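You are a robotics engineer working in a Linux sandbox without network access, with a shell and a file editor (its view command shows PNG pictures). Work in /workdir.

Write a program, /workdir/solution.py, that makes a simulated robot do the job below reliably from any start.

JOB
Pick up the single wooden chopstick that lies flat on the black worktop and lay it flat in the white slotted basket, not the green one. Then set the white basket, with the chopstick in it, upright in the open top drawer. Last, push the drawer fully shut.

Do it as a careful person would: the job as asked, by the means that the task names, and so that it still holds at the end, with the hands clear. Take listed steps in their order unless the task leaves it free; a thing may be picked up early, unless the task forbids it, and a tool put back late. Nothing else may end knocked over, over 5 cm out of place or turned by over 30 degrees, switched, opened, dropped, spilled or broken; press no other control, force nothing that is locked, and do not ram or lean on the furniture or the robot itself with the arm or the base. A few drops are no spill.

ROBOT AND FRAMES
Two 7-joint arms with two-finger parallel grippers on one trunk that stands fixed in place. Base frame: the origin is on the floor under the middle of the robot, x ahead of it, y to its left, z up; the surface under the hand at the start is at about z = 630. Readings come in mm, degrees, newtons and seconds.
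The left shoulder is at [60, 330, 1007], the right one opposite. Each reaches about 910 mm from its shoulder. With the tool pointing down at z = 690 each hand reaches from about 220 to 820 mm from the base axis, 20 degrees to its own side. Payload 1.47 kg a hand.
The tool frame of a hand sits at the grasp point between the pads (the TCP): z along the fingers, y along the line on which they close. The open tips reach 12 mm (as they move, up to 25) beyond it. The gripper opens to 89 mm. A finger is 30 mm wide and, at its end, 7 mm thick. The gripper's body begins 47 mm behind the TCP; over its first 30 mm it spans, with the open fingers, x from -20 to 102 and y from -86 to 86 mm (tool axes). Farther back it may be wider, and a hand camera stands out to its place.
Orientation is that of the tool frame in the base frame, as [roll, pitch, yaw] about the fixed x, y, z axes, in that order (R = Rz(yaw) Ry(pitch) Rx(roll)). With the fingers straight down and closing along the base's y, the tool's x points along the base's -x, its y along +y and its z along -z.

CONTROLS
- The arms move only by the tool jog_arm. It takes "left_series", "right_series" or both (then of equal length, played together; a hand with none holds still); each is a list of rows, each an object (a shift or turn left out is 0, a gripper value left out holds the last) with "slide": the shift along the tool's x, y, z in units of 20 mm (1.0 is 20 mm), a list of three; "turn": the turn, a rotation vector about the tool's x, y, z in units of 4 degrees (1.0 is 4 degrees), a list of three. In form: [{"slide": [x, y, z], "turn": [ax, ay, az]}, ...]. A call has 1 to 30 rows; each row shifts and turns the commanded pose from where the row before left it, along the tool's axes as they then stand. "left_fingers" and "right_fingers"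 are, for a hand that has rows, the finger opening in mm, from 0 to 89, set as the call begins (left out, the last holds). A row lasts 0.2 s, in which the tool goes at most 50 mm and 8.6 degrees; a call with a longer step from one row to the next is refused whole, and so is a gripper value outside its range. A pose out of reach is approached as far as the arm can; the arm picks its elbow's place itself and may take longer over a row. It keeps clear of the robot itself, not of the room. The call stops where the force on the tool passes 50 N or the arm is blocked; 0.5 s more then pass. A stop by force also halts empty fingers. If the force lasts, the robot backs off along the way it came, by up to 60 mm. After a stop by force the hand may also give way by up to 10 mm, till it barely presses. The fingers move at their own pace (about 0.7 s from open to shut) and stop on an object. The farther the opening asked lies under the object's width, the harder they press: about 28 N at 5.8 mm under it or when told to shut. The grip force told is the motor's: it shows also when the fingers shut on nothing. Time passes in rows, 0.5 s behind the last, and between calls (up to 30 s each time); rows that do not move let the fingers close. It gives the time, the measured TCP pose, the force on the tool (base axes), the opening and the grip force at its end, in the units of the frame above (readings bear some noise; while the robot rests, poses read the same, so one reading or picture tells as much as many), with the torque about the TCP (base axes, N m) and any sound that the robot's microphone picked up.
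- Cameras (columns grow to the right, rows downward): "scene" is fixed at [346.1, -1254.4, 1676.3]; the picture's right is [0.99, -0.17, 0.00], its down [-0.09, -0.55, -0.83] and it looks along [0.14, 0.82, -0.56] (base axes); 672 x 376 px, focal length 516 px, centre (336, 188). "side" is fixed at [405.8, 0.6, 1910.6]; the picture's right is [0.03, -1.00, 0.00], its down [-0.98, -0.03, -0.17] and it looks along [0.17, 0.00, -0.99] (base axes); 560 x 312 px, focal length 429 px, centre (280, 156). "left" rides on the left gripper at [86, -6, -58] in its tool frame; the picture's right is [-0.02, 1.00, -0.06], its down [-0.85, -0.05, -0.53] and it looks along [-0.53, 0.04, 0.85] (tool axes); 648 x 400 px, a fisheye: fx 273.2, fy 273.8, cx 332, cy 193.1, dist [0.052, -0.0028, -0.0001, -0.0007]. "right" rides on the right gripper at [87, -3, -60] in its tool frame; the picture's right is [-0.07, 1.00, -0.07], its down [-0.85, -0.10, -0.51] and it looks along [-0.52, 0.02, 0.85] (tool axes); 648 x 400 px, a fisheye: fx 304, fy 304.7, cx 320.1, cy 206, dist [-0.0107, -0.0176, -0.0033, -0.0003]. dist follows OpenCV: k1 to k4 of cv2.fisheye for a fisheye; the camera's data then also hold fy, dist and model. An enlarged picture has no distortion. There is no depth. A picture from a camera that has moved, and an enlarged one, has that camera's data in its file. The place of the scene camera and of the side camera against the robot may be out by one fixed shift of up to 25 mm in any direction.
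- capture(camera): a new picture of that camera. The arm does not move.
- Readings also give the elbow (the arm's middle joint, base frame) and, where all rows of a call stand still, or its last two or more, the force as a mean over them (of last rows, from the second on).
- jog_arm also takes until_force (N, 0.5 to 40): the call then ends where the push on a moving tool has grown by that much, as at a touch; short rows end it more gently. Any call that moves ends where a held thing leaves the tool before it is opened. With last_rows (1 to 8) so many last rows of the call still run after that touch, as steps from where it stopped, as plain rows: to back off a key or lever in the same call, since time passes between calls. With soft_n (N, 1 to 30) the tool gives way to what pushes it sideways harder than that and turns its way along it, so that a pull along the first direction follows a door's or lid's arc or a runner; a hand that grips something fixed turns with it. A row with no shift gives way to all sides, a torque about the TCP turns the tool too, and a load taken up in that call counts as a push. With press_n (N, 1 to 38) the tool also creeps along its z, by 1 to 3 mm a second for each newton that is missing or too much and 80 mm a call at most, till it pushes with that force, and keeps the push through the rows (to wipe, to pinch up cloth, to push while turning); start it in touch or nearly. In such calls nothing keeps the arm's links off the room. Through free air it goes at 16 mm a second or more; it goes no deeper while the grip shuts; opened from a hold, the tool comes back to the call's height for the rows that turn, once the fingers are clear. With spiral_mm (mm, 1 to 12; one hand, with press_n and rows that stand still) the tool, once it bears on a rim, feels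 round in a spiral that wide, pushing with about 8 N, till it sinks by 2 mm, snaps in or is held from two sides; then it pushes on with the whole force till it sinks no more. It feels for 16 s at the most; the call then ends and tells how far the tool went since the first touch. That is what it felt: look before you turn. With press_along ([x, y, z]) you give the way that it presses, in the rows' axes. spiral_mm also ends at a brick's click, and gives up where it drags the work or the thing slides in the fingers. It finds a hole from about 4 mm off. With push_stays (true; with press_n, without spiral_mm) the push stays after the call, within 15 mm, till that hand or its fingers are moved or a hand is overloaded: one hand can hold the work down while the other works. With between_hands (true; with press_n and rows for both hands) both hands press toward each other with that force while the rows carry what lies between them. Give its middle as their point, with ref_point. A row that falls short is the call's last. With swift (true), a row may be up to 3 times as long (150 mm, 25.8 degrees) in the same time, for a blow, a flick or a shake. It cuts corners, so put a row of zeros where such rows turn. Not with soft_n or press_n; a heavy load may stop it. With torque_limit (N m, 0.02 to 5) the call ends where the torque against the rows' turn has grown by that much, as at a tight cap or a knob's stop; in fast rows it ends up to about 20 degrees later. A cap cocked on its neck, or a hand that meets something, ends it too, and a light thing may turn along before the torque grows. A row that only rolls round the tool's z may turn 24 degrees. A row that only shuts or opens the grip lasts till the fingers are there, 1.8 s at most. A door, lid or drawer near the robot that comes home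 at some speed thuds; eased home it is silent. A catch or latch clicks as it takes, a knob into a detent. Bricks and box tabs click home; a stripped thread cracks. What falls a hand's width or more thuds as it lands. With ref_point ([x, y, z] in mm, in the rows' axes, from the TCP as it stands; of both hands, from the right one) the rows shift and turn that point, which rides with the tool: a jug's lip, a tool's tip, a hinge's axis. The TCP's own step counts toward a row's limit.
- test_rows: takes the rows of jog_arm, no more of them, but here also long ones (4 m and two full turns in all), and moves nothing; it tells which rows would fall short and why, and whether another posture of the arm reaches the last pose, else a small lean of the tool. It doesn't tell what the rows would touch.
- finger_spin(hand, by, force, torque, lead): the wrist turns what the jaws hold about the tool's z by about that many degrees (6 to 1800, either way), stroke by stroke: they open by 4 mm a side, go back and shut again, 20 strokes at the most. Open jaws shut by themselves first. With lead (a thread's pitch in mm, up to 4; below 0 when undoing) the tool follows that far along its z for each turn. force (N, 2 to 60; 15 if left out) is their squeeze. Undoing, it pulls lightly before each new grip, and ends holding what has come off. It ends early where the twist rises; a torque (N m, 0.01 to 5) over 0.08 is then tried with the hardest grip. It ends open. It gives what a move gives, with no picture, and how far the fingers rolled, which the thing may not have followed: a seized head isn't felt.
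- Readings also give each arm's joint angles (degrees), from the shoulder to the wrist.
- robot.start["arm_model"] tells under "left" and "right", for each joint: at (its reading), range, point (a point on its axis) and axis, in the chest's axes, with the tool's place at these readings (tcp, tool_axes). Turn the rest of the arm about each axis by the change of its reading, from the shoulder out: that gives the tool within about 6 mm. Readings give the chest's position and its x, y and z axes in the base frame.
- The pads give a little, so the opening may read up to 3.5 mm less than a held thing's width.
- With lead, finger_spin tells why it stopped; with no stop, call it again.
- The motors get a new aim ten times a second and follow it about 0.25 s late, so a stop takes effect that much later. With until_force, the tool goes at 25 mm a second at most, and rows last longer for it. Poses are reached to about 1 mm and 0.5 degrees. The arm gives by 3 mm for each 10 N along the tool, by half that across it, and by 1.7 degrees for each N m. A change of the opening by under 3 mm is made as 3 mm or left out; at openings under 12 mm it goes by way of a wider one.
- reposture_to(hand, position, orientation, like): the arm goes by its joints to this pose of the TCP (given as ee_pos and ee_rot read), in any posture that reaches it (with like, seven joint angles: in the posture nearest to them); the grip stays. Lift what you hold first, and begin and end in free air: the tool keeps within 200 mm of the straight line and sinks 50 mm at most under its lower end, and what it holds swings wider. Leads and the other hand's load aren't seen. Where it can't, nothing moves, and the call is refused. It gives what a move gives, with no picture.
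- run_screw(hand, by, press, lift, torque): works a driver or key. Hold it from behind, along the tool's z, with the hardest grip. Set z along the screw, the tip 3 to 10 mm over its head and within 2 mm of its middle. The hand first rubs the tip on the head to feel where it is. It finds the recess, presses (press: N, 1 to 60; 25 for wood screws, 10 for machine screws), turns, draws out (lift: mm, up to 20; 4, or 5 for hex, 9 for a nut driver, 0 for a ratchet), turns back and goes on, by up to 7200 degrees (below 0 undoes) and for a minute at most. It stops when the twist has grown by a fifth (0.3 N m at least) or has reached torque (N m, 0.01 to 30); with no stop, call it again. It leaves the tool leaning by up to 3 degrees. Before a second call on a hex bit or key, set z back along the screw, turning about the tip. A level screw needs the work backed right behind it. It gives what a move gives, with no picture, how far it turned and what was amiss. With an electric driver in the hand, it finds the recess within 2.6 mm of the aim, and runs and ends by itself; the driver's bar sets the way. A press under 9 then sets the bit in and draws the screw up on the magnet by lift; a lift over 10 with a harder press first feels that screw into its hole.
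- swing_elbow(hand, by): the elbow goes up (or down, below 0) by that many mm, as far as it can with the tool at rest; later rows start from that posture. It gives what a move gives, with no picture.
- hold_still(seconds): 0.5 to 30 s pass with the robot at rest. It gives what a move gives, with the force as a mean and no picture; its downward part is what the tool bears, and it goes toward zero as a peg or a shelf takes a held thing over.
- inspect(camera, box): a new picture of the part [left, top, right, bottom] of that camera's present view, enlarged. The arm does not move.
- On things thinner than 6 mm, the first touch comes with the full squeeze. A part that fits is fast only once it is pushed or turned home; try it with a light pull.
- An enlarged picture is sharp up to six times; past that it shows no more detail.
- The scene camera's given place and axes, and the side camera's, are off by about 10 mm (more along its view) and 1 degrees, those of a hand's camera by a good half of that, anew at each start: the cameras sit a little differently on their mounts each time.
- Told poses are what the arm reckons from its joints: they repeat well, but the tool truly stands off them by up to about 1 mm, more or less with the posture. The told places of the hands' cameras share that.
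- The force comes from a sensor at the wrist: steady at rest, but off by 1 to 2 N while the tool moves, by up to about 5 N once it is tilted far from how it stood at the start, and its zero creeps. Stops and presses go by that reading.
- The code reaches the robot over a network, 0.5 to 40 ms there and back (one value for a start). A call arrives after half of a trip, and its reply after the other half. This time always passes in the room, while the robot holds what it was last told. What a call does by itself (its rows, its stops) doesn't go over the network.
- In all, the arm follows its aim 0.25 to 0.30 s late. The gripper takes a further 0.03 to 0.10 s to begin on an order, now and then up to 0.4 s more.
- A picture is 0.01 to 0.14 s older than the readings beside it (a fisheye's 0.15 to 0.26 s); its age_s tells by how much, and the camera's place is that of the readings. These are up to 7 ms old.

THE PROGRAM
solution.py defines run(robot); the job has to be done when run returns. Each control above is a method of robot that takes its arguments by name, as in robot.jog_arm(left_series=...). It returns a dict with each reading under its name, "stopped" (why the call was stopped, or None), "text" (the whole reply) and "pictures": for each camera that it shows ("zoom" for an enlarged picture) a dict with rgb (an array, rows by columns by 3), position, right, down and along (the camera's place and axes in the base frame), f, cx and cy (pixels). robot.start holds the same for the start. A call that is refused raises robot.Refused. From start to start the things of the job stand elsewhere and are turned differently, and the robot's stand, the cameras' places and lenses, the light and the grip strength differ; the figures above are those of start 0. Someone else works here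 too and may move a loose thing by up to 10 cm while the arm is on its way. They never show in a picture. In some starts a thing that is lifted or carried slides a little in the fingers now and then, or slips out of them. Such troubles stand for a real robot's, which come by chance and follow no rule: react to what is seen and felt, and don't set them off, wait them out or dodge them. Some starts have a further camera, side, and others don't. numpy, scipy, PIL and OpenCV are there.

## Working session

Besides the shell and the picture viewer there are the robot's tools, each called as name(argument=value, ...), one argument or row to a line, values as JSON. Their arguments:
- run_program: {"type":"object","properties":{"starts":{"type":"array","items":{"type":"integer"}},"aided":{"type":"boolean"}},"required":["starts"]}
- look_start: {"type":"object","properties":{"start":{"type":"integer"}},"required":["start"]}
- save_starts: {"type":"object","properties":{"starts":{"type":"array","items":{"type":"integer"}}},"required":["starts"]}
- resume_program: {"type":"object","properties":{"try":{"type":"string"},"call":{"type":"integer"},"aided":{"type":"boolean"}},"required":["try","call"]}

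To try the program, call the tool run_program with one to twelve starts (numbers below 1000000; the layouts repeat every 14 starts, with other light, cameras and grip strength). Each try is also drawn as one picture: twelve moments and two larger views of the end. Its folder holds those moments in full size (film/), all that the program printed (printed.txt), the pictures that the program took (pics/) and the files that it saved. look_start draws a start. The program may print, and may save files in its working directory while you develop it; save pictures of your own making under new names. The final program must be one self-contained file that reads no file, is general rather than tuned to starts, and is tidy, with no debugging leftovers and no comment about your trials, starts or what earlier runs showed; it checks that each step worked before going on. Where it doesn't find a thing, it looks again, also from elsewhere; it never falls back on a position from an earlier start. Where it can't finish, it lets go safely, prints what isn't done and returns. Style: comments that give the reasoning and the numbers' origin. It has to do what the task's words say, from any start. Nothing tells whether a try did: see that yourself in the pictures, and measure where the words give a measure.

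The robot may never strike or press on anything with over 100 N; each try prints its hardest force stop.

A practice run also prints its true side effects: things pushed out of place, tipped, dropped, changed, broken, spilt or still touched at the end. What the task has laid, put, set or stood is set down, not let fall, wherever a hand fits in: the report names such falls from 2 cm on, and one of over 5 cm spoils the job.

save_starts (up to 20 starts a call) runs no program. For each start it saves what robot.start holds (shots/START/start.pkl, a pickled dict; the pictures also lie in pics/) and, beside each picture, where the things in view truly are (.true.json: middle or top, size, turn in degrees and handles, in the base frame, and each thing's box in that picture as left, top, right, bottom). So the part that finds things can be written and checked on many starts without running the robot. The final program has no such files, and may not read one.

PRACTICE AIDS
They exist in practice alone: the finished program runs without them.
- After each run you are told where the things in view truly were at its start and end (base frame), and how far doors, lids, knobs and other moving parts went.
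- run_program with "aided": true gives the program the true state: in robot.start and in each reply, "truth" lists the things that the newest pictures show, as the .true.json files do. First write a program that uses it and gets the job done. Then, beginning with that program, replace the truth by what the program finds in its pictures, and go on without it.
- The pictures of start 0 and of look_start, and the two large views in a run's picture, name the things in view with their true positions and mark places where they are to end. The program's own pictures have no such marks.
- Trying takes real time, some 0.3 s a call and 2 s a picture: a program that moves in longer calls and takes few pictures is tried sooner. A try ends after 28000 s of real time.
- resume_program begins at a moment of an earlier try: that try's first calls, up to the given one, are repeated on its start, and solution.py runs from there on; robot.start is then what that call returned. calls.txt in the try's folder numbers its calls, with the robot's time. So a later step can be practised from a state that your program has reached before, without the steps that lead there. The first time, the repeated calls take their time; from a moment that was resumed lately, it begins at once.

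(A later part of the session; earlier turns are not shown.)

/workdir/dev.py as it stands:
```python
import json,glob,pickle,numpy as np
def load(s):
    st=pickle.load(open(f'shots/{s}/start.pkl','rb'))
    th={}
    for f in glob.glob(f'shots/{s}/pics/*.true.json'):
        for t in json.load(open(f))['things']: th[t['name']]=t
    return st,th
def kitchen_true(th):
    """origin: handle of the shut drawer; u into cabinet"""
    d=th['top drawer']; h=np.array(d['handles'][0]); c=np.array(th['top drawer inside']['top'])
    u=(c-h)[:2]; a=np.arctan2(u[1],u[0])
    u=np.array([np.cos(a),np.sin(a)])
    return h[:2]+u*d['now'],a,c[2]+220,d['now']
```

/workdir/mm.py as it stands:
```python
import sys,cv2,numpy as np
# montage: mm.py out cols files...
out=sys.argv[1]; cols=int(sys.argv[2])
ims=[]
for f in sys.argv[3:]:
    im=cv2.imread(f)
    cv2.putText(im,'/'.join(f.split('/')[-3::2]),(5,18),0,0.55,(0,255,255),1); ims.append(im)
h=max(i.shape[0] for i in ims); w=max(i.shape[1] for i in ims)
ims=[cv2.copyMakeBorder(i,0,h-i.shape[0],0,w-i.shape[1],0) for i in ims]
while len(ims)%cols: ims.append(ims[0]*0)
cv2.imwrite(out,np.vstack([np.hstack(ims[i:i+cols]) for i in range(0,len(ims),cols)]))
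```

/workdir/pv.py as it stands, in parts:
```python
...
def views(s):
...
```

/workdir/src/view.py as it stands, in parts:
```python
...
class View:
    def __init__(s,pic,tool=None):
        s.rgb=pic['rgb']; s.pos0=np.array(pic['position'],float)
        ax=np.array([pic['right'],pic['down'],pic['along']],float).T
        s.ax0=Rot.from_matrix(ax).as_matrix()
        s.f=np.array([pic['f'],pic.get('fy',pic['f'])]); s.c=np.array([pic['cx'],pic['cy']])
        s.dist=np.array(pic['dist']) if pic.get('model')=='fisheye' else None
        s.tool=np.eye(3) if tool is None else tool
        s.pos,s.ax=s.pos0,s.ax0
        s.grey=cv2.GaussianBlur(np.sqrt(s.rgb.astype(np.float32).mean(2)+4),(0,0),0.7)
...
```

View /workdir/viz/a.png

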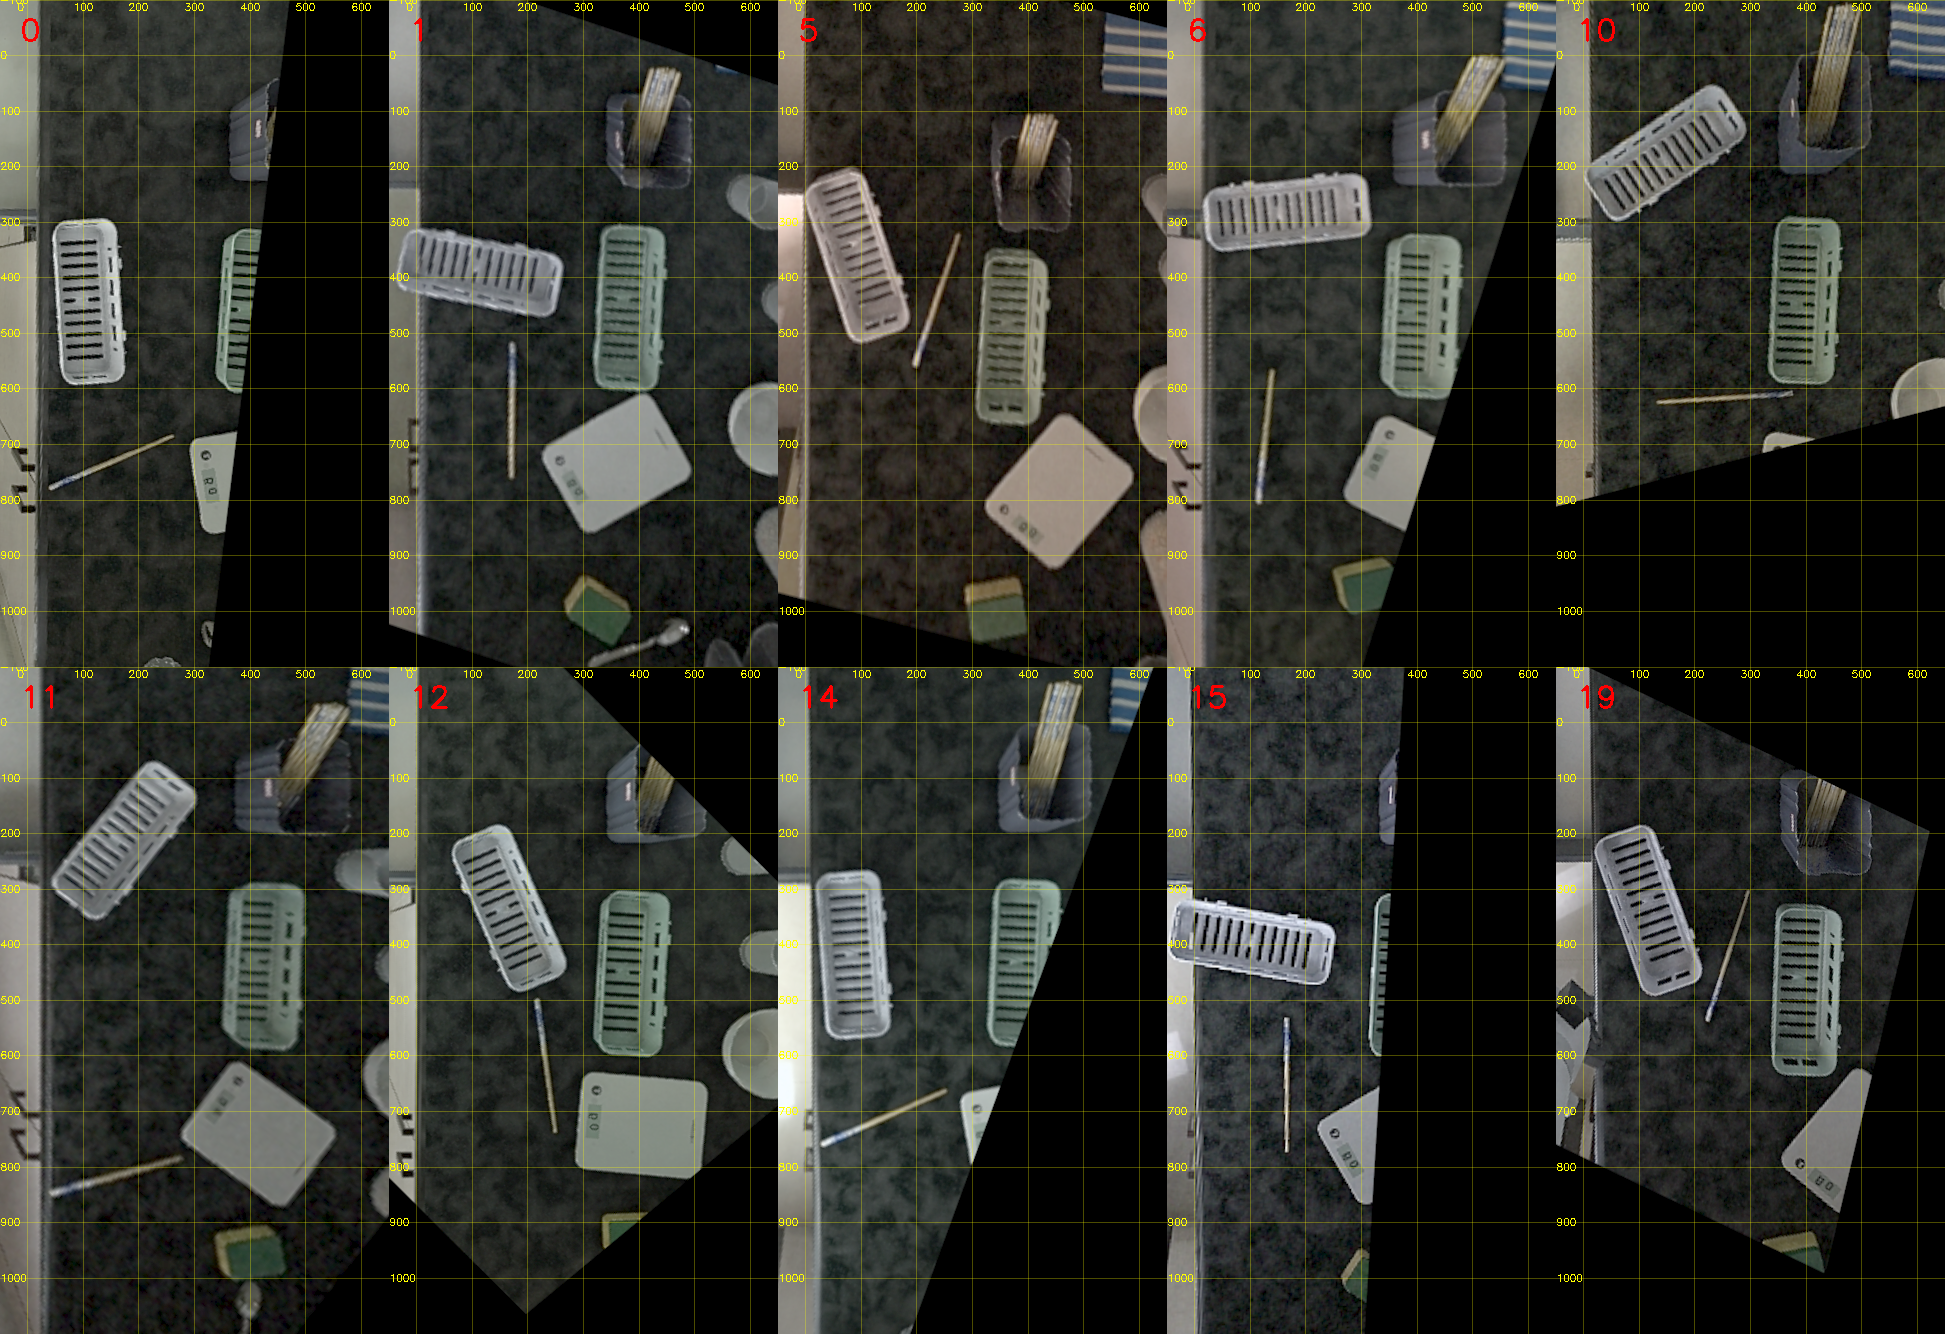

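```bash
cd /workdir; mkdir -p parts; cat > parts/10_head.py <<'E'
"""Lay the chopstick in the white basket, set the basket in the drawer, shut the drawer.

Lengths are in mm, angles in degrees, forces in N.  The things are found by fitting their
outlines to the pictures of the hand cameras; the last millimetres of height come by touch.
"""
from collections import namedtuple
from itertools import product

import cv2
import numpy as np
from scipy.spatial.transform import Rotation

UP = np.array([0.0, 0.0, 1.0])

# The kitchen frame has its origin at the worktop's height over the handle of the shut drawer,
# u (x) into the cabinet and v (y) to the left.  Sizes are triangulated from pictures.
USUAL_WORKTOP_Z = 850.0    # seeds the first fit only; the true height is measured
EDGE_U, EDGE_Z = 16.0, -40.0                      # lower front edge of the worktop
PANEL_OUT, PANEL_IN, PANEL_TOP, PANEL_HALF = 30.0, 47.0, -50.5, 314.5    # front of the drawer
SIDE_IN, SIDE_OUT, SIDE_TOP = 257.0, 272.0, -106.0                       # its side walls
FLOOR_Z = -220.0                                                         # its floor
HANDLE_U, HANDLE_Z, HANDLE_HALF = -5.0, -133.0, 70.0
TRAVEL = 420.0

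# The basket, from the middle of its underside, x along it: length, width, corner radius, height.
RIM = (278.0, 106.5, 25.0, 47.0)
FOOT = (262.0, 88.0, 18.0, 2.0)
BASKET_FLOOR, FLOOR_LENGTH = 3.5, 254.0
SLOT_PITCH, SLOT_WIDTH, SLOT_LENGTH, SLOT_Z = 20.4, 7.5, 66.5, 1.5

STICK_LENGTH, STICK_RADIUS = 240.0, 3.0


class Failed(Exception):
    """A step cannot be finished; the text tells why."""


def turn(axis, angle):
    """Rotation matrix about axis 0, 1 or 2 (x, y, z)."""
    c, s = np.cos(np.radians(angle)), np.sin(np.radians(angle))
    i, j = (axis + 1) % 3, (axis + 2) % 3
    matrix = np.eye(3)
    matrix[i, i], matrix[i, j], matrix[j, i], matrix[j, j] = c, -s, s, c
    return matrix


def along(heading):
    return turn(2, heading)[:, 0]


def heading_of(vector):
    return np.degrees(np.arctan2(vector[1], vector[0]))


def wrap(angle, period=360.0):
    return (angle + period / 2) % period - period / 2


def length(vectors):
    return np.linalg.norm(vectors, axis=-1)


def unit(vectors):
    return vectors / (length(vectors)[..., None] + 1e-9)


def lattice(*axes):
    """All combinations of the values on the axes, with the coordinates last."""
    return np.stack(np.meshgrid(*axes, indexing="ij"), -1).astype(float)


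E
cat > parts/20_view.py <<'E'
# ---------------------------------------------------------------------------- pictures

class View:
    """A picture with its camera's model; shift corrects the camera's told place."""

    def __init__(self, picture, shift=0.0):
        self.rgb = cv2.GaussianBlur(picture["rgb"].astype(np.float32), (0, 0), 0.7)
        self.grey = self.rgb.mean(2)
        # Log brightness makes contrasts independent of exposure; the 12 tames grain in the dark.
        self.log = np.log(self.grey + 12)
        self.place = np.array(picture["position"]) + shift
        told = np.array([picture["right"], picture["down"], picture["along"]]).T
        self.axes = Rotation.from_matrix(told).as_matrix()
        self.focal = np.array([picture["f"], picture.get("fy", picture["f"])])
        self.centre = np.array([picture["cx"], picture["cy"]])
        self.dist = picture["dist"] if picture.get("model") == "fisheye" else None
        rows, columns = self.grey.shape
        self.clear = np.zeros((rows, columns), np.float32)
        self.clear[3:-3, 3:-3] = 1
        if self.dist is not None:    # a fisheye is black outside a circle as wide as the picture
            offset = lattice(np.arange(rows) - rows / 2, np.arange(columns) - columns / 2)
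            self.clear[length(offset) > 0.47 * columns] = 0

    def project(self, points):
        ray = (points - self.place) @ self.axes
        if self.dist is None:
            return ray[..., :2] / np.maximum(ray[..., 2:], 1e-3) * self.focal + self.centre
        radius = np.hypot(ray[..., 0], ray[..., 1]) + 1e-9
        angle = np.minimum(np.arctan2(radius, ray[..., 2]), 1.4)
        bent = angle * np.polyval([*self.dist[::-1], 1.0], angle * angle)
        return ray[..., :2] * (bent / radius)[..., None] * self.focal + self.centre

    def sample(self, image, pixels):
        grid = np.clip(pixels, -9, 9999).astype(np.float32).reshape(-1, pixels.shape[-2], 2)
        values = [cv2.remap(image, grid[i:i + 30000], None, cv2.INTER_LINEAR)
                  for i in range(0, len(grid), 30000)]    # remap takes under 32767 rows
        return np.concatenate(values).reshape(pixels.shape[:-1] + image.shape[2:])

    def at(self, image, points):
        return self.sample(image, self.project(points))

    def sees(self, points):
        return self.at(self.clear, points) > 0.99

    def hide(self, corners):
        """Marks what lies behind the convex body with these corners as unseen."""
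        hull = cv2.convexHull(np.clip(self.project(corners), -999, 1999).astype(np.int32))
        cv2.fillConvexPoly(self.clear, hull, 0.0)

    def tint(self, points):
        """Redness and greenness (log ratios) of the mean colour seen at the points."""
        colours = self.at(self.rgb, points)[self.sees(points)]
        red, green, blue = np.log(colours.sum(0) + 1)
        return np.array([red - blue, green - (red + blue) / 2])


class Overhead:
    """A picture laid on a level square about a point, to be searched at any heading."""

    def __init__(self, view, image, middle, half, step):
        self.middle, self.step, self.n = middle, step, int(half / step)
        ticks = np.arange(-self.n, self.n + 1) * step
        self.points = lattice(ticks, ticks, [0])[:, :, 0] + middle
        pixels = view.project(self.points)
        self.image = view.sample(image, pixels)
        self.seen = (view.sample(view.clear, pixels) > 0.99).astype(np.float32)

    def turned(self, image, heading):
        """The image with its first index running along the heading."""
        matrix = cv2.getRotationMatrix2D((self.n, self.n), -float(heading), 1)
        return cv2.warpAffine(image, matrix, image.shape[1::-1])

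    def mean(self, image, long, wide, ahead=0.0, aside=0.0):
        """At each place, the mean over a box that lies so far ahead of it and to its left."""
        size = [2 * int(side / self.step / 2) + 1 for side in (wide, long)]
        shift = np.float32([[1, 0, -aside / self.step], [0, 1, -ahead / self.step]])
        return cv2.warpAffine(cv2.blur(image, size, borderType=cv2.BORDER_CONSTANT), shift,
                              image.shape[1::-1])

    def best(self, score, headings, count, apart):
        """The places and headings where score(heading), a turned image, is highest."""
        peaks = []
        for heading in headings:
            image = score(heading)
            for _ in range(count):
                _, value, _, (column, row) = cv2.minMaxLoc(image)
                offset = np.array([row - self.n, column - self.n, 0]) * self.step
                peaks.append((value, self.middle + turn(2, heading) @ offset, heading))
                cv2.circle(image, (column, row), int(apart / self.step), 0.0, -1)
        kept = []
        for value, place, heading in sorted(peaks, key=lambda peak: -peak[0]):
            if value > 0 and all(length(place - other) > apart for other, _ in kept):
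                kept.append((place, heading))
        return kept[:count]


# Points on a thing's edges, the edges' directions, the side that is brighter (0 if either may
# be), and whether the thing itself leaves each in sight.
Edges = namedtuple("Edges", "points tangents bright shown")


def cross_sections(view, edges, offsets):
    """Brightness across the edges in sight, turned so that it should rise along the offsets."""
    pixels = view.project(edges.points)
    used = edges.shown & (view.sample(view.clear, pixels) > 0.99)
    normals = unit(view.project(edges.points + edges.tangents) - pixels)[:, ::-1] * [-1, 1]
    side = np.sign(((view.project(edges.points + edges.bright) - pixels) * normals).sum(1))
    normals[side < 0] *= -1
    profiles = view.sample(view.grey, pixels[:, None] + normals[:, None] * offsets[:, None])
    return profiles, side == 0, used, pixels, normals


def edge_strength(view, edges):
    """Sum of the contrasts across the edges, each capped so that no few can dominate."""
    profiles, either, used, _, _ = cross_sections(view, edges, np.array([-2.0, 2.0]))
    step = np.diff(np.log(profiles + 12))[:, 0]
    return np.clip(np.where(either, abs(step), step), 0, 0.3)[used].sum()


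def edge_offsets(view, edges, reach):
    """How many pixels off each edge the picture's steepest step lies, and how clear that is."""
    offsets = np.arange(-reach - 1, reach + 1.1, 0.5)
    profiles, either, used, pixels, normals = cross_sections(view, edges, offsets)
    slope = profiles[:, 2:] - profiles[:, :-2]
    slope[either] = abs(slope[either])
    nearness = np.exp(-0.5 * (offsets[1:-1] / reach) ** 2)
    peak = np.clip((slope * nearness).argmax(1), 1, slope.shape[1] - 2)
    each = np.arange(len(peak))
    before, top, after = (slope[each, peak + i] for i in (-1, 0, 1))
    vertex = np.clip(0.5 * (before - after) / np.minimum(before - 2 * top + after, -1e-6), -1, 1)
    clarity = np.clip(top / (profiles[each, peak + 1] + 15) / 0.08, 0, 1)    # 8 % a pixel is sharp
    return offsets[peak + 1] + 0.5 * vertex, clarity * used, used, pixels, normals


def fit_edges(views, model, guess, spread, reaches=(10, 7, 5, 3, 2, 2)):
    """Robust least-squares fit of model(values, camera's place) -> Edges to the views.

    spread tells how far each value may be from its guess (0 holds it fixed).  The search across
    the edges narrows from round to round by the given reaches in pixels.
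    """
    guess, spread = np.array(guess, float), np.array(spread, float)
    values, free = guess.copy(), np.flatnonzero(spread)
    for reach in reaches:
        slopes, errors, weights = [], [], []
        for view in views:
            error, clarity, _, pixels, normals = edge_offsets(view, model(values, view.place), reach)
            nudged = [model(values + 0.01 * np.eye(len(values))[i], view.place).points for i in free]
            slopes.append(((view.project(np.array(nudged)) - pixels) * normals).sum(2).T / 0.01)
            errors.append(error)
            weights.append(clarity ** 2)
        slopes, errors, weights = np.vstack(slopes), np.hstack(errors), np.hstack(weights)
        prior, step = spread[free] ** -2, np.zeros(len(free))
        for _ in range(5):
            weighted = slopes.T * weights / (1 + ((errors - slopes @ step) / (0.25 * reach)) ** 2)
            step = np.linalg.solve(weighted @ slopes + np.diag(prior),
                                   weighted @ errors - prior * (values - guess)[free])
        values[free] += step
    return values


def edge_hits(view, edges, within):
    """Which edge points the picture bears out within so many pixels, and which are in sight."""
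    error, clarity, used, _, _ = edge_offsets(view, edges, within + 2)
    return (abs(error) < within) & (clarity > 0.4), used


def share(hits, used):
    """Share of hits; the 6 keeps a handful of points in sight from passing as a match."""
    return hits.sum() / (used.sum() + 6)


def lines(*segments):
    """Edge points, directions and bright sides of segments (start, end, count, bright side)."""
    parts = [(np.linspace(start, end, count), np.tile(unit(np.subtract(end, start)), (count, 1)),
              np.tile(bright, (count, 1))) for start, end, count, bright in segments]
    return [np.vstack(column).astype(float) for column in zip(*parts)]


def camera_shift(pictures):
    """A hand camera's true place less its told one, in tool axes, by where it sees the fingers.

    pictures: (picture, TCP, tool axes, opening) with the fingers wide open.  The mounts are off
    by up to some 20 mm, far more than the job allows, but the fingers' shape is known: 30 wide,
    7 thick at the end, reaching 12 beyond the TCP.
    """
    def score(shifts, picture, tcp, axes, opening):
        segments = []
        for side in (1, -1):
            inner, outer = side * opening / 2, side * (opening / 2 + 7)
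            segments += [([14.8, outer, 11], [14.8, outer, -1], 6, 0),
                         ([14.8, inner + side * 2.5, 11.7], [14.8, outer - side * 1.5, 11.7], 3, 0),
                         ([-11, inner, 11.7], [11, inner, 11.7], 9, 0),
                         ([-14.8, inner, 8], [-14.8, inner, -20], 10, 0)]
        points, tangents, _ = lines(*segments)
        view = View(picture)
        gradient = np.dstack(np.gradient(cv2.GaussianBlur(view.log, (0, 0), 0.7))[::-1])
        way = unit(view.project((points + tangents) @ axes.T + tcp)
                   - view.project(points @ axes.T + tcp))
        seen = view.at(gradient, (points - shifts[:, None]) @ axes.T + tcp)
        across, lengthwise = (abs((seen * v).sum(2)) for v in (way[:, ::-1] * [-1, 1], way))
        return np.tanh(np.maximum(across - lengthwise, 0) / 0.1).mean(1)

    best = np.zeros(3)
    for half, step in ((24, 1.5), (2, 0.5), (0.5, 0.25)):
        ticks = np.arange(-half, half + 0.1, step)
        shifts = lattice(ticks, ticks, ticks).reshape(-1, 3) + best
        best = shifts[sum(score(shifts, *shot) for shot in pictures).argmax()]
    return best


E
cat > parts/30_things.py <<'E'
# ---------------------------------------------------------------------------- the kitchen

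class Kitchen(namedtuple("Kitchen", "x y z heading opening")):
    """Where the kitchen frame is, and how far the drawer stands open."""

    def to_base(self, points):
        return np.asarray(points, float) @ turn(2, self.heading).T + self[:3]

    def from_base(self, points):
        return (points - np.array(self[:3])) @ turn(2, self.heading)


FIXED_EDGES = lines(*[([EDGE_U, a, EDGE_Z], [EDGE_U, b, EDGE_Z], 18, [-1, 0, 0])
                      for a, b in ((-700, -330), (-150, 150), (330, 800))])
SIDE_EDGES = lines(*[segment for s in (1, -1) for segment in (
    ([-130, s * SIDE_IN, FLOOR_Z], [40, s * SIDE_IN, FLOOR_Z], 14, [0, -s, 0]),
    ([-150, s * SIDE_OUT, SIDE_TOP], [-30, s * SIDE_OUT, SIDE_TOP], 14, [0, s, 0]))])
FRONT_EDGES = lines(
    *[([u, -290, PANEL_TOP], [u, 290, PANEL_TOP], 24, [0, 0, 0]) for u in (PANEL_OUT, PANEL_IN)],
    *[([PANEL_OUT + 4, v, PANEL_TOP], [PANEL_IN - 4, v, PANEL_TOP], 4, [0, 0, 0])
      for v in (PANEL_HALF, -PANEL_HALF)],
    *[([0, v, HANDLE_Z], [15, v, HANDLE_Z], 4, [0, v, 0]) for v in (HANDLE_HALF, -HANDLE_HALF)],
    ([HANDLE_U, -55, HANDLE_Z], [HANDLE_U, 55, HANDLE_Z], 12, [-1, 0, 0]))


def kitchen_edges(values, camera, groups=(FIXED_EDGES, SIDE_EDGES, FRONT_EDGES)):
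    kitchen = Kitchen(*values)
    points = np.vstack([group[0] - [kitchen.opening * (group is FRONT_EDGES), 0, 0]
                        for group in groups])
    tangents, bright = (np.vstack([group[i] for group in groups]) @ turn(2, kitchen.heading).T
                        for i in (1, 2))
    # The worktop hides whatever lies behind its front edge as seen from the camera.
    eye = kitchen.from_base(camera)
    shown = eye[0] + (points[:, 0] - eye[0]) * (eye[2] - EDGE_Z) / (eye[2] - points[:, 2]) < EDGE_U + 1
    return Edges(kitchen.to_base(points), tangents, bright, shown)


def worktop_lines(view):
    """Headings and distances of the long edges where light furniture meets a wide dark band."""
    headings, distances = np.arange(-90, 90, 1.5), np.arange(250, 1100, 8.0)
    local = lattice(np.arange(238, 1200, 8.0), np.arange(-1100, 1101, 40), [USUAL_WORKTOP_Z + EDGE_Z])
    scores = []
    for heading in headings:
        points = local[:, :, 0] @ turn(2, heading).T
        light, seen, n = view.at(view.log, points), view.sees(points), len(distances)
        behind = np.maximum.reduce([light[i:i + n] for i in (3, 7, 11)])
        scores.append((np.clip(light[:n] - behind, 0, 0.6) * seen[:n] * seen[11:11 + n]).sum(1))
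    scores, found = np.array(scores), []
    for _ in range(3):
        i, j = np.unravel_index(scores.argmax(), scores.shape)
        found.append((headings[i], distances[j]))
        scores[max(i - 4, 0):i + 5, max(j - 6, 0):j + 7] = 0
    return found


def kitchen_quality(view, kitchen):
    """The poorest share of edges borne out, among the worktop, the side walls and the front."""
    return min(share(*edge_hits(view, kitchen_edges(kitchen, view.place, [group]), 1.5))
               for group in (FIXED_EDGES, SIDE_EDGES, FRONT_EDGES))


def find_kitchen(view):
    """The worktop's edge first, then the side walls along it, then the front before it."""
    def scan(options, group):
        strengths = [edge_strength(view, kitchen_edges(o, view.place, [group])) for o in options]
        return options[int(np.argmax(strengths))]

    found = []
    for heading, distance in worktop_lines(view):
        beside = turn(2, heading)[:, 1]
        origin = along(heading) * (distance - EDGE_U) + beside * (beside @ view.place)
        line = fit_edges([view], lambda v, camera: kitchen_edges(v, camera, [FIXED_EDGES]),
                         [*origin[:2], USUAL_WORKTOP_Z, heading, 0], [10, 10, 0, 2, 0])
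        kitchen = scan([Kitchen(*Kitchen(*line).to_base([0, v, 0]), line[3], 0)
                        for v in range(-800, 801, 4)], SIDE_EDGES)
        kitchen = scan([kitchen._replace(opening=o) for o in np.arange(120, TRAVEL + 10, 2)],
                       FRONT_EDGES)
        found.append(Kitchen(*fit_edges([view], kitchen_edges, kitchen, [15, 15, 15, 2, 15])))
    best = max(found, key=lambda kitchen: kitchen_quality(view, kitchen))
    return best if kitchen_quality(view, best) > 0.35 else None


# ---------------------------------------------------------------------------- the basket

class Basket(namedtuple("Basket", "x y z heading roll pitch growth", defaults=(0, 0, 0))):
    """The middle of its underside, its turn, and by how many percent it is over the usual size."""

    @property
    def place(self):
        return np.array(self[:3])

    @property
    def axes(self):
        return turn(2, self.heading) @ turn(0, self.roll) @ turn(1, self.pitch)

    def to_base(self, points):
        return np.asarray(points, float) * (1 + self.growth / 100) @ self.axes.T + self.place

    def from_base(self, points):
        return (points - self.place) @ self.axes / (1 + self.growth / 100)


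def outline(long, wide, radius, z):
    """Points round a rounded rectangle, and their outward normals."""
    a, b = long / 2 - radius, wide / 2 - radius
    cores = [(x * a, s * b, 90 * s) for s in (1, -1) for x in np.linspace(-1, 1, 18)]
    cores += [(s * a, y * b, 90 - 90 * s) for s in (1, -1) for y in np.linspace(-1, 1, 6)]
    cores += [(a * np.sign(along(t)[0]), b * np.sign(along(t)[1]), t) for t in range(9, 360, 18)]
    normals = np.array([along(t) for _, _, t in cores])
    return np.array([(x, y, z) for x, y, _ in cores]) + radius * normals, normals


RIM_POINTS, OUTWARD = outline(*RIM)
FOOT_POINTS, _ = outline(*FOOT)
ROUND = np.cross(UP, OUTWARD)
SLOT_EDGES = lines(*[
    ([x + s * SLOT_WIDTH / 2, -24, SLOT_Z], [x + s * SLOT_WIDTH / 2, 24, SLOT_Z], 4, [s, 0, 0])
    for x in np.arange(-5, 6) * SLOT_PITCH for s in (1, -1)], *[
    ([-5 * SLOT_PITCH, y, SLOT_Z], [5 * SLOT_PITCH, y, SLOT_Z], 11, [0, y, 0])
    for y in (SLOT_LENGTH / 2, -SLOT_LENGTH / 2)])
FLOOR_BARS = lattice((np.arange(-5, 5) + 0.5) * SLOT_PITCH, np.arange(-30, 31, 6),
                     [BASKET_FLOOR]).reshape(-1, 3)


def through_rim(points, eye, margin):
    """Which points inside the basket are seen through its top (all in the basket's frame)."""
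    crossing = points + (eye - points) * ((RIM[3] - points[..., 2:]) / (eye[2] - points[..., 2:]))
    return (abs(crossing[..., :2]) < np.array(RIM[:2]) / 2 - margin).all(-1)


def basket_edges(values, camera):
    """Its outline (the rim, or the foot where a wall faces the camera) and its floor's slots."""
    basket = Basket(*values)
    eye, axes = basket.from_base(camera), basket.axes
    facing = (unit(np.cross(ROUND, RIM_POINTS - FOOT_POINTS)) * unit(eye - RIM_POINTS)).sum(1)
    return Edges(basket.to_base(np.vstack([RIM_POINTS, FOOT_POINTS, SLOT_EDGES[0]])),
                 np.vstack([ROUND, ROUND, SLOT_EDGES[1]]) @ axes.T,
                 np.vstack([-OUTWARD, -OUTWARD, SLOT_EDGES[2]]) @ axes.T,
                 np.hstack([facing < -0.02, facing > 0.1, through_rim(SLOT_EDGES[0], eye, 6)]))


def basket_quality(view, basket):
    """Mean share of edges borne out, over the long walls, the ends and the slots.

    The ends count for a third because the slots alone also fit a whole pitch further on.
    """
    size = np.clip(length(view.project(basket.to_base([[0, 0, 0], [1, 1, 0]])) [1]
                          - view.project(basket.place)), 1.2, 3)    # pixels in 1.4 mm
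    hits, used = edge_hits(view, basket_edges(basket, view.place), size)
    kind = np.r_[np.tile(abs(OUTWARD[:, 0]) > 0.4, 2), np.full(len(SLOT_EDGES[0]), 2)]
    return np.mean([share(hits[kind == k], used[kind == k]) for k in range(3)])


def fit_basket(view, seed):
    """The best fit of a standing basket from seeds up to a slot and a half off the given one."""
    spread = [15, 15, 2, 5, 0, 0, 2]
    fits = [Basket(*fit_edges([view], basket_edges, [*seed.to_base([x, 0, 0]), *seed[3:]], spread))
            for x in np.arange(-1.5, 1.6, 0.5) * SLOT_PITCH]
    return max(fits, key=lambda basket: basket_quality(view, basket))


def find_baskets(view, middle, half):
    """Baskets that stand on the level of middle, within the square about it."""
    plan = Overhead(view, view.log, middle + 25 * UP, half, 4.0)

    def score(heading):
        # A bright box, darker beyond each of its four sides; unseen sides count as so-so.
        image, seen = (plan.turned(i, heading) for i in (plan.image * plan.seen, plan.seen))

        def level(*box):
            part = plan.mean(seen, *box)
            return plan.mean(image, *box) / (part + 1e-3), part > 0.3

        inside, known = level(250, 84)
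        total = 0.2 * inside
        for box in ((230, 12, 0, 72), (230, 12, 0, -72), (12, 70, 158, 0), (12, 70, -158, 0)):
            outside, shown = level(*box)
            total = total + np.where(shown, np.clip(inside - outside, -0.3, 0.9), 0.4)
        return (total * known).astype(np.float32)

    seeds = plan.best(score, range(0, 180, 5), 5, 60)
    fits = [fit_basket(view, Basket(*place - 25 * UP, heading)) for place, heading in seeds]
    return [basket for basket in fits if basket_quality(view, basket) > 0.0]


E
cat parts/[123]*.py > lib.py; cat > tv.py <<'E'
import pickle,time,sys
from lib import *
from dev import load,kitchen_true
np.set_printoptions(precision=1,suppress=True,linewidth=200)
CAL=pickle.load(open('cal004.pkl','rb'))
def tp(r,h): return np.array(r[h+'_ee_pos']),Rotation.from_euler('xyz',r[h+'_ee_rot'],degrees=True).as_matrix()
def mk(pic,r,h,cal):
    p,R=tp(r,h); v=View(pic,R@cal); o=r[h+'_opening']
    for s in(1,-1): v.hide(lattice([-17,17],[s*(o/2-2),s*(o/2+17)],[15,-30]).reshape(-1,3)@R.T+p)
    return v
def ktrue(th):
    o,a,zt,op=kitchen_true(th); return Kitchen(*o,zt,np.degrees(a),op)
def kerr(k,t): return np.r_[t.from_base(np.array(k[:3])),k.heading-t.heading,k.opening-t.opening]
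E
cat > t1.py <<'E'
from tv import *
for s in range(20):
    st,th=load(s); T=ktrue(th); print(s,end=' ')
    for h in('right','left'):
        t=time.time(); cal=camera_shift([(st['pictures'][h],*tp(st,h),st[h+'_opening'])]); v=mk(st['pictures'][h],st,h,cal)
        k=find_kitchen(v)
        print(h,cal,None if k is None else (kerr(k,T),round(kitchen_quality(v,k),2)),round(time.time()-t,1),end=' | ')
    print()
E
python t1.py 2>&1 | sed 's/np.float64//g; s/array//g'
```

```text
0 right [ 0.5 -5.  -1.8] (([ 3.5, -0.1, -3.1, -0.8,  2.1]), (0.83)) 0.7 | left [-0.2 -3.5 -7.5] (([ 2.2, -1.2, -6. , -0.1,  2. ]), (0.68)) 0.6 | 
1 right [-12.    0.2  16.8] (([ 2.3,  0.9, -2.6,  0.2,  1.1]), (0.77)) 0.6 | left [-6.5  9.   4.5] (([-4.8,  4.3,  5. ,  0.1, -3.9]), (0.68)) 0.6 | 
2 right [-3.8 -4.5 -6. ] (([ 3.9,  4.1, -1.9,  0.4,  2. ]), (0.84)) 0.7 | left [-3.   4.5 -4.2] (([-2. ,  3.3, -9.7,  0. ,  5.4]), (0.65)) 0.6 | 
3 right [ 2.8 -1.   5.8] (([-1.5, -2.7, -3.2,  0.5,  1.6]), (0.69)) 0.6 | left [-0.8 -6.  -7. ] None 0.6 | 
4 right [-3.5 -2.8  4.8] (([-7.4, 15.9,  1.4, -0.8, -4. ]), (0.68)) 0.7 | left [ 1.8  5.8 -9.8] (([-7.4, 11.4, 11.4,  0.1,  0.3]), (0.74)) 0.6 | 
5 right [ 0.8 -5.  -2.8] (([ 4.6, -3.4,  0.9,  0. ,  2.1]), (0.82)) 0.6 | left [-0.5  5.2  1.2] (([ 0.7, -2.1, -4.8,  0. ,  3.1]), (0.76)) 0.6 | 
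6 right [ 2.2  0.  -9.5] (([ 1.2, -3.5, -2. , -0. ,  1.1]), (0.85)) 0.7 | left [ 4.5  0.5 -9. ] None 0.6 | 
7 right [ 1.5 -1.   5.8] (([-0.4, -0.4, -3.1, -0.3,  0.1]), (0.76)) 0.6 | left [ 1.2 -2.5  4.2] (([ 4.7, -1.1,  2.7,  0.5, -0.8]), (0.77)) 0.6 | 
8 right [ -5.   -2.8 -10. ] (([ 3.7,  3. , -3.5,  0.6,  1.2]), (0.89)) 0.7 | left [ 0.   1.  -4.5] None 0.6 | 
9 right [-2.  -1.2  0.5] (([ 3.6,  2.9, -4. ,  0. ,  1.5]), (0.82)) 0.6 | left [-4.5 -1.   2.2] None 0.7 | 
10 right [ 0.8 10.8 11. ] (([ 0.4, -3.4, -2.7, -0.7,  0.5]), (0.76)) 0.6 | left [ 3.  -3.5 -3.2] (([ 3.5, -0.4, -4.2,  0.2,  1.6]), (0.68)) 0.6 | 
11 right [-5.8  1.   4. ] (([ 1.2,  3.3, -1.7, -1. ,  0.6]), (0.79)) 0.6 | left [ 0.5  1.  -0.5] (([-10.6,  36.2,  12.6,  -0.5,  -9.5]), (0.46)) 0.7 | 
12 right [-6.5  4.2  4.2] (([-1.9,  1.9, -3.9, -0.1, -0.2]), (0.87)) 0.6 | left [-3.   3.5 -2.5] None 0.6 | 
13 right [-10.8   2.    3.2] (([ 0.7, -1.5, -1.6,  0.1,  0.8]), (0.85)) 0.6 | left [-6.  1. -1.] (([ 3.8, -4.2, -4.3,  0.1,  2.9]), (0.74)) 0.7 | 
14 right [ 0.8  4.2 -5.8] (([-6.8, -8. , -0.5, -0.7, -1.2]), (0.6)) 0.6 | left [ 0.8  0.8 -6.8] (([ 3.4, -3.9, -6.7, -0.4,  3.9]), (0.8)) 0.6 | 
15 right [4.8 1.5 3. ] (([3.3, 0.3, 3.1, 0.2, 2.9]), (0.82)) 0.6 | left [-0.2  3.   5.8] (([-3.6,  4. ,  6.4, -0. , -3.1]), (0.68)) 0.7 | 
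16 right [-4.   2.   7.2] (([-26.8,  21.6,  14.3,  -0.3, -15.6]), (0.63)) 0.6 | left [  0.5 -23.5 -24.2] None 0.6 | 
17 right [-1.2  0.5  2. ] (([ 0.5, -3.1, -3. , -0.1,  0.8]), (0.9)) 0.7 | left [ 10.    0.2 -10.8] None 0.6 | 
18 right [  6.8   5.2 -10.5] (([-10.6,  15.3,   7.3,   0.1,  -7.3]), (0.66)) 0.6 | left [-2.5  3.8 11. ] None 0.6 | 
19 right [-2.   4.5 -1.2] (([ 1. , -7.9,  0.5, -0.4,  0.7]), (0.69)) 0.7 | left [-11.  -22.  -13.5] (([ -7.8, -20.1,  11.7,   0.4,   4.3]), (0.61)) 0.6 | 
```

```bash
cd /workdir; python mm.py viz/a.png 3 shots/16/pics/000_left.png shots/19/pics/000_left.png shots/17/pics/000_left.png shots/16/pics/000_right.png shots/18/pics/000_right.png shots/14/pics/000_right.png || ls shots/16/pics; python - <<'E'
from dev import *
st,_=load(0); print(st['arm_model']['left']['range'], st['arm_model']['right']['range'])
E
```

```text
[[-175.0, 175.0], [-116.0, 118.0], [-175.0, 175.0], [-3.0, 181.0], [-175.0, 175.0], [-95.0, 178.0], [-175.0, 175.0]] [[-175.0, 175.0], [-116.0, 118.0], [-175.0, 175.0], [-3.0, 181.0], [-175.0, 175.0], [-95.0, 178.0], [-175.0, 175.0]]
```

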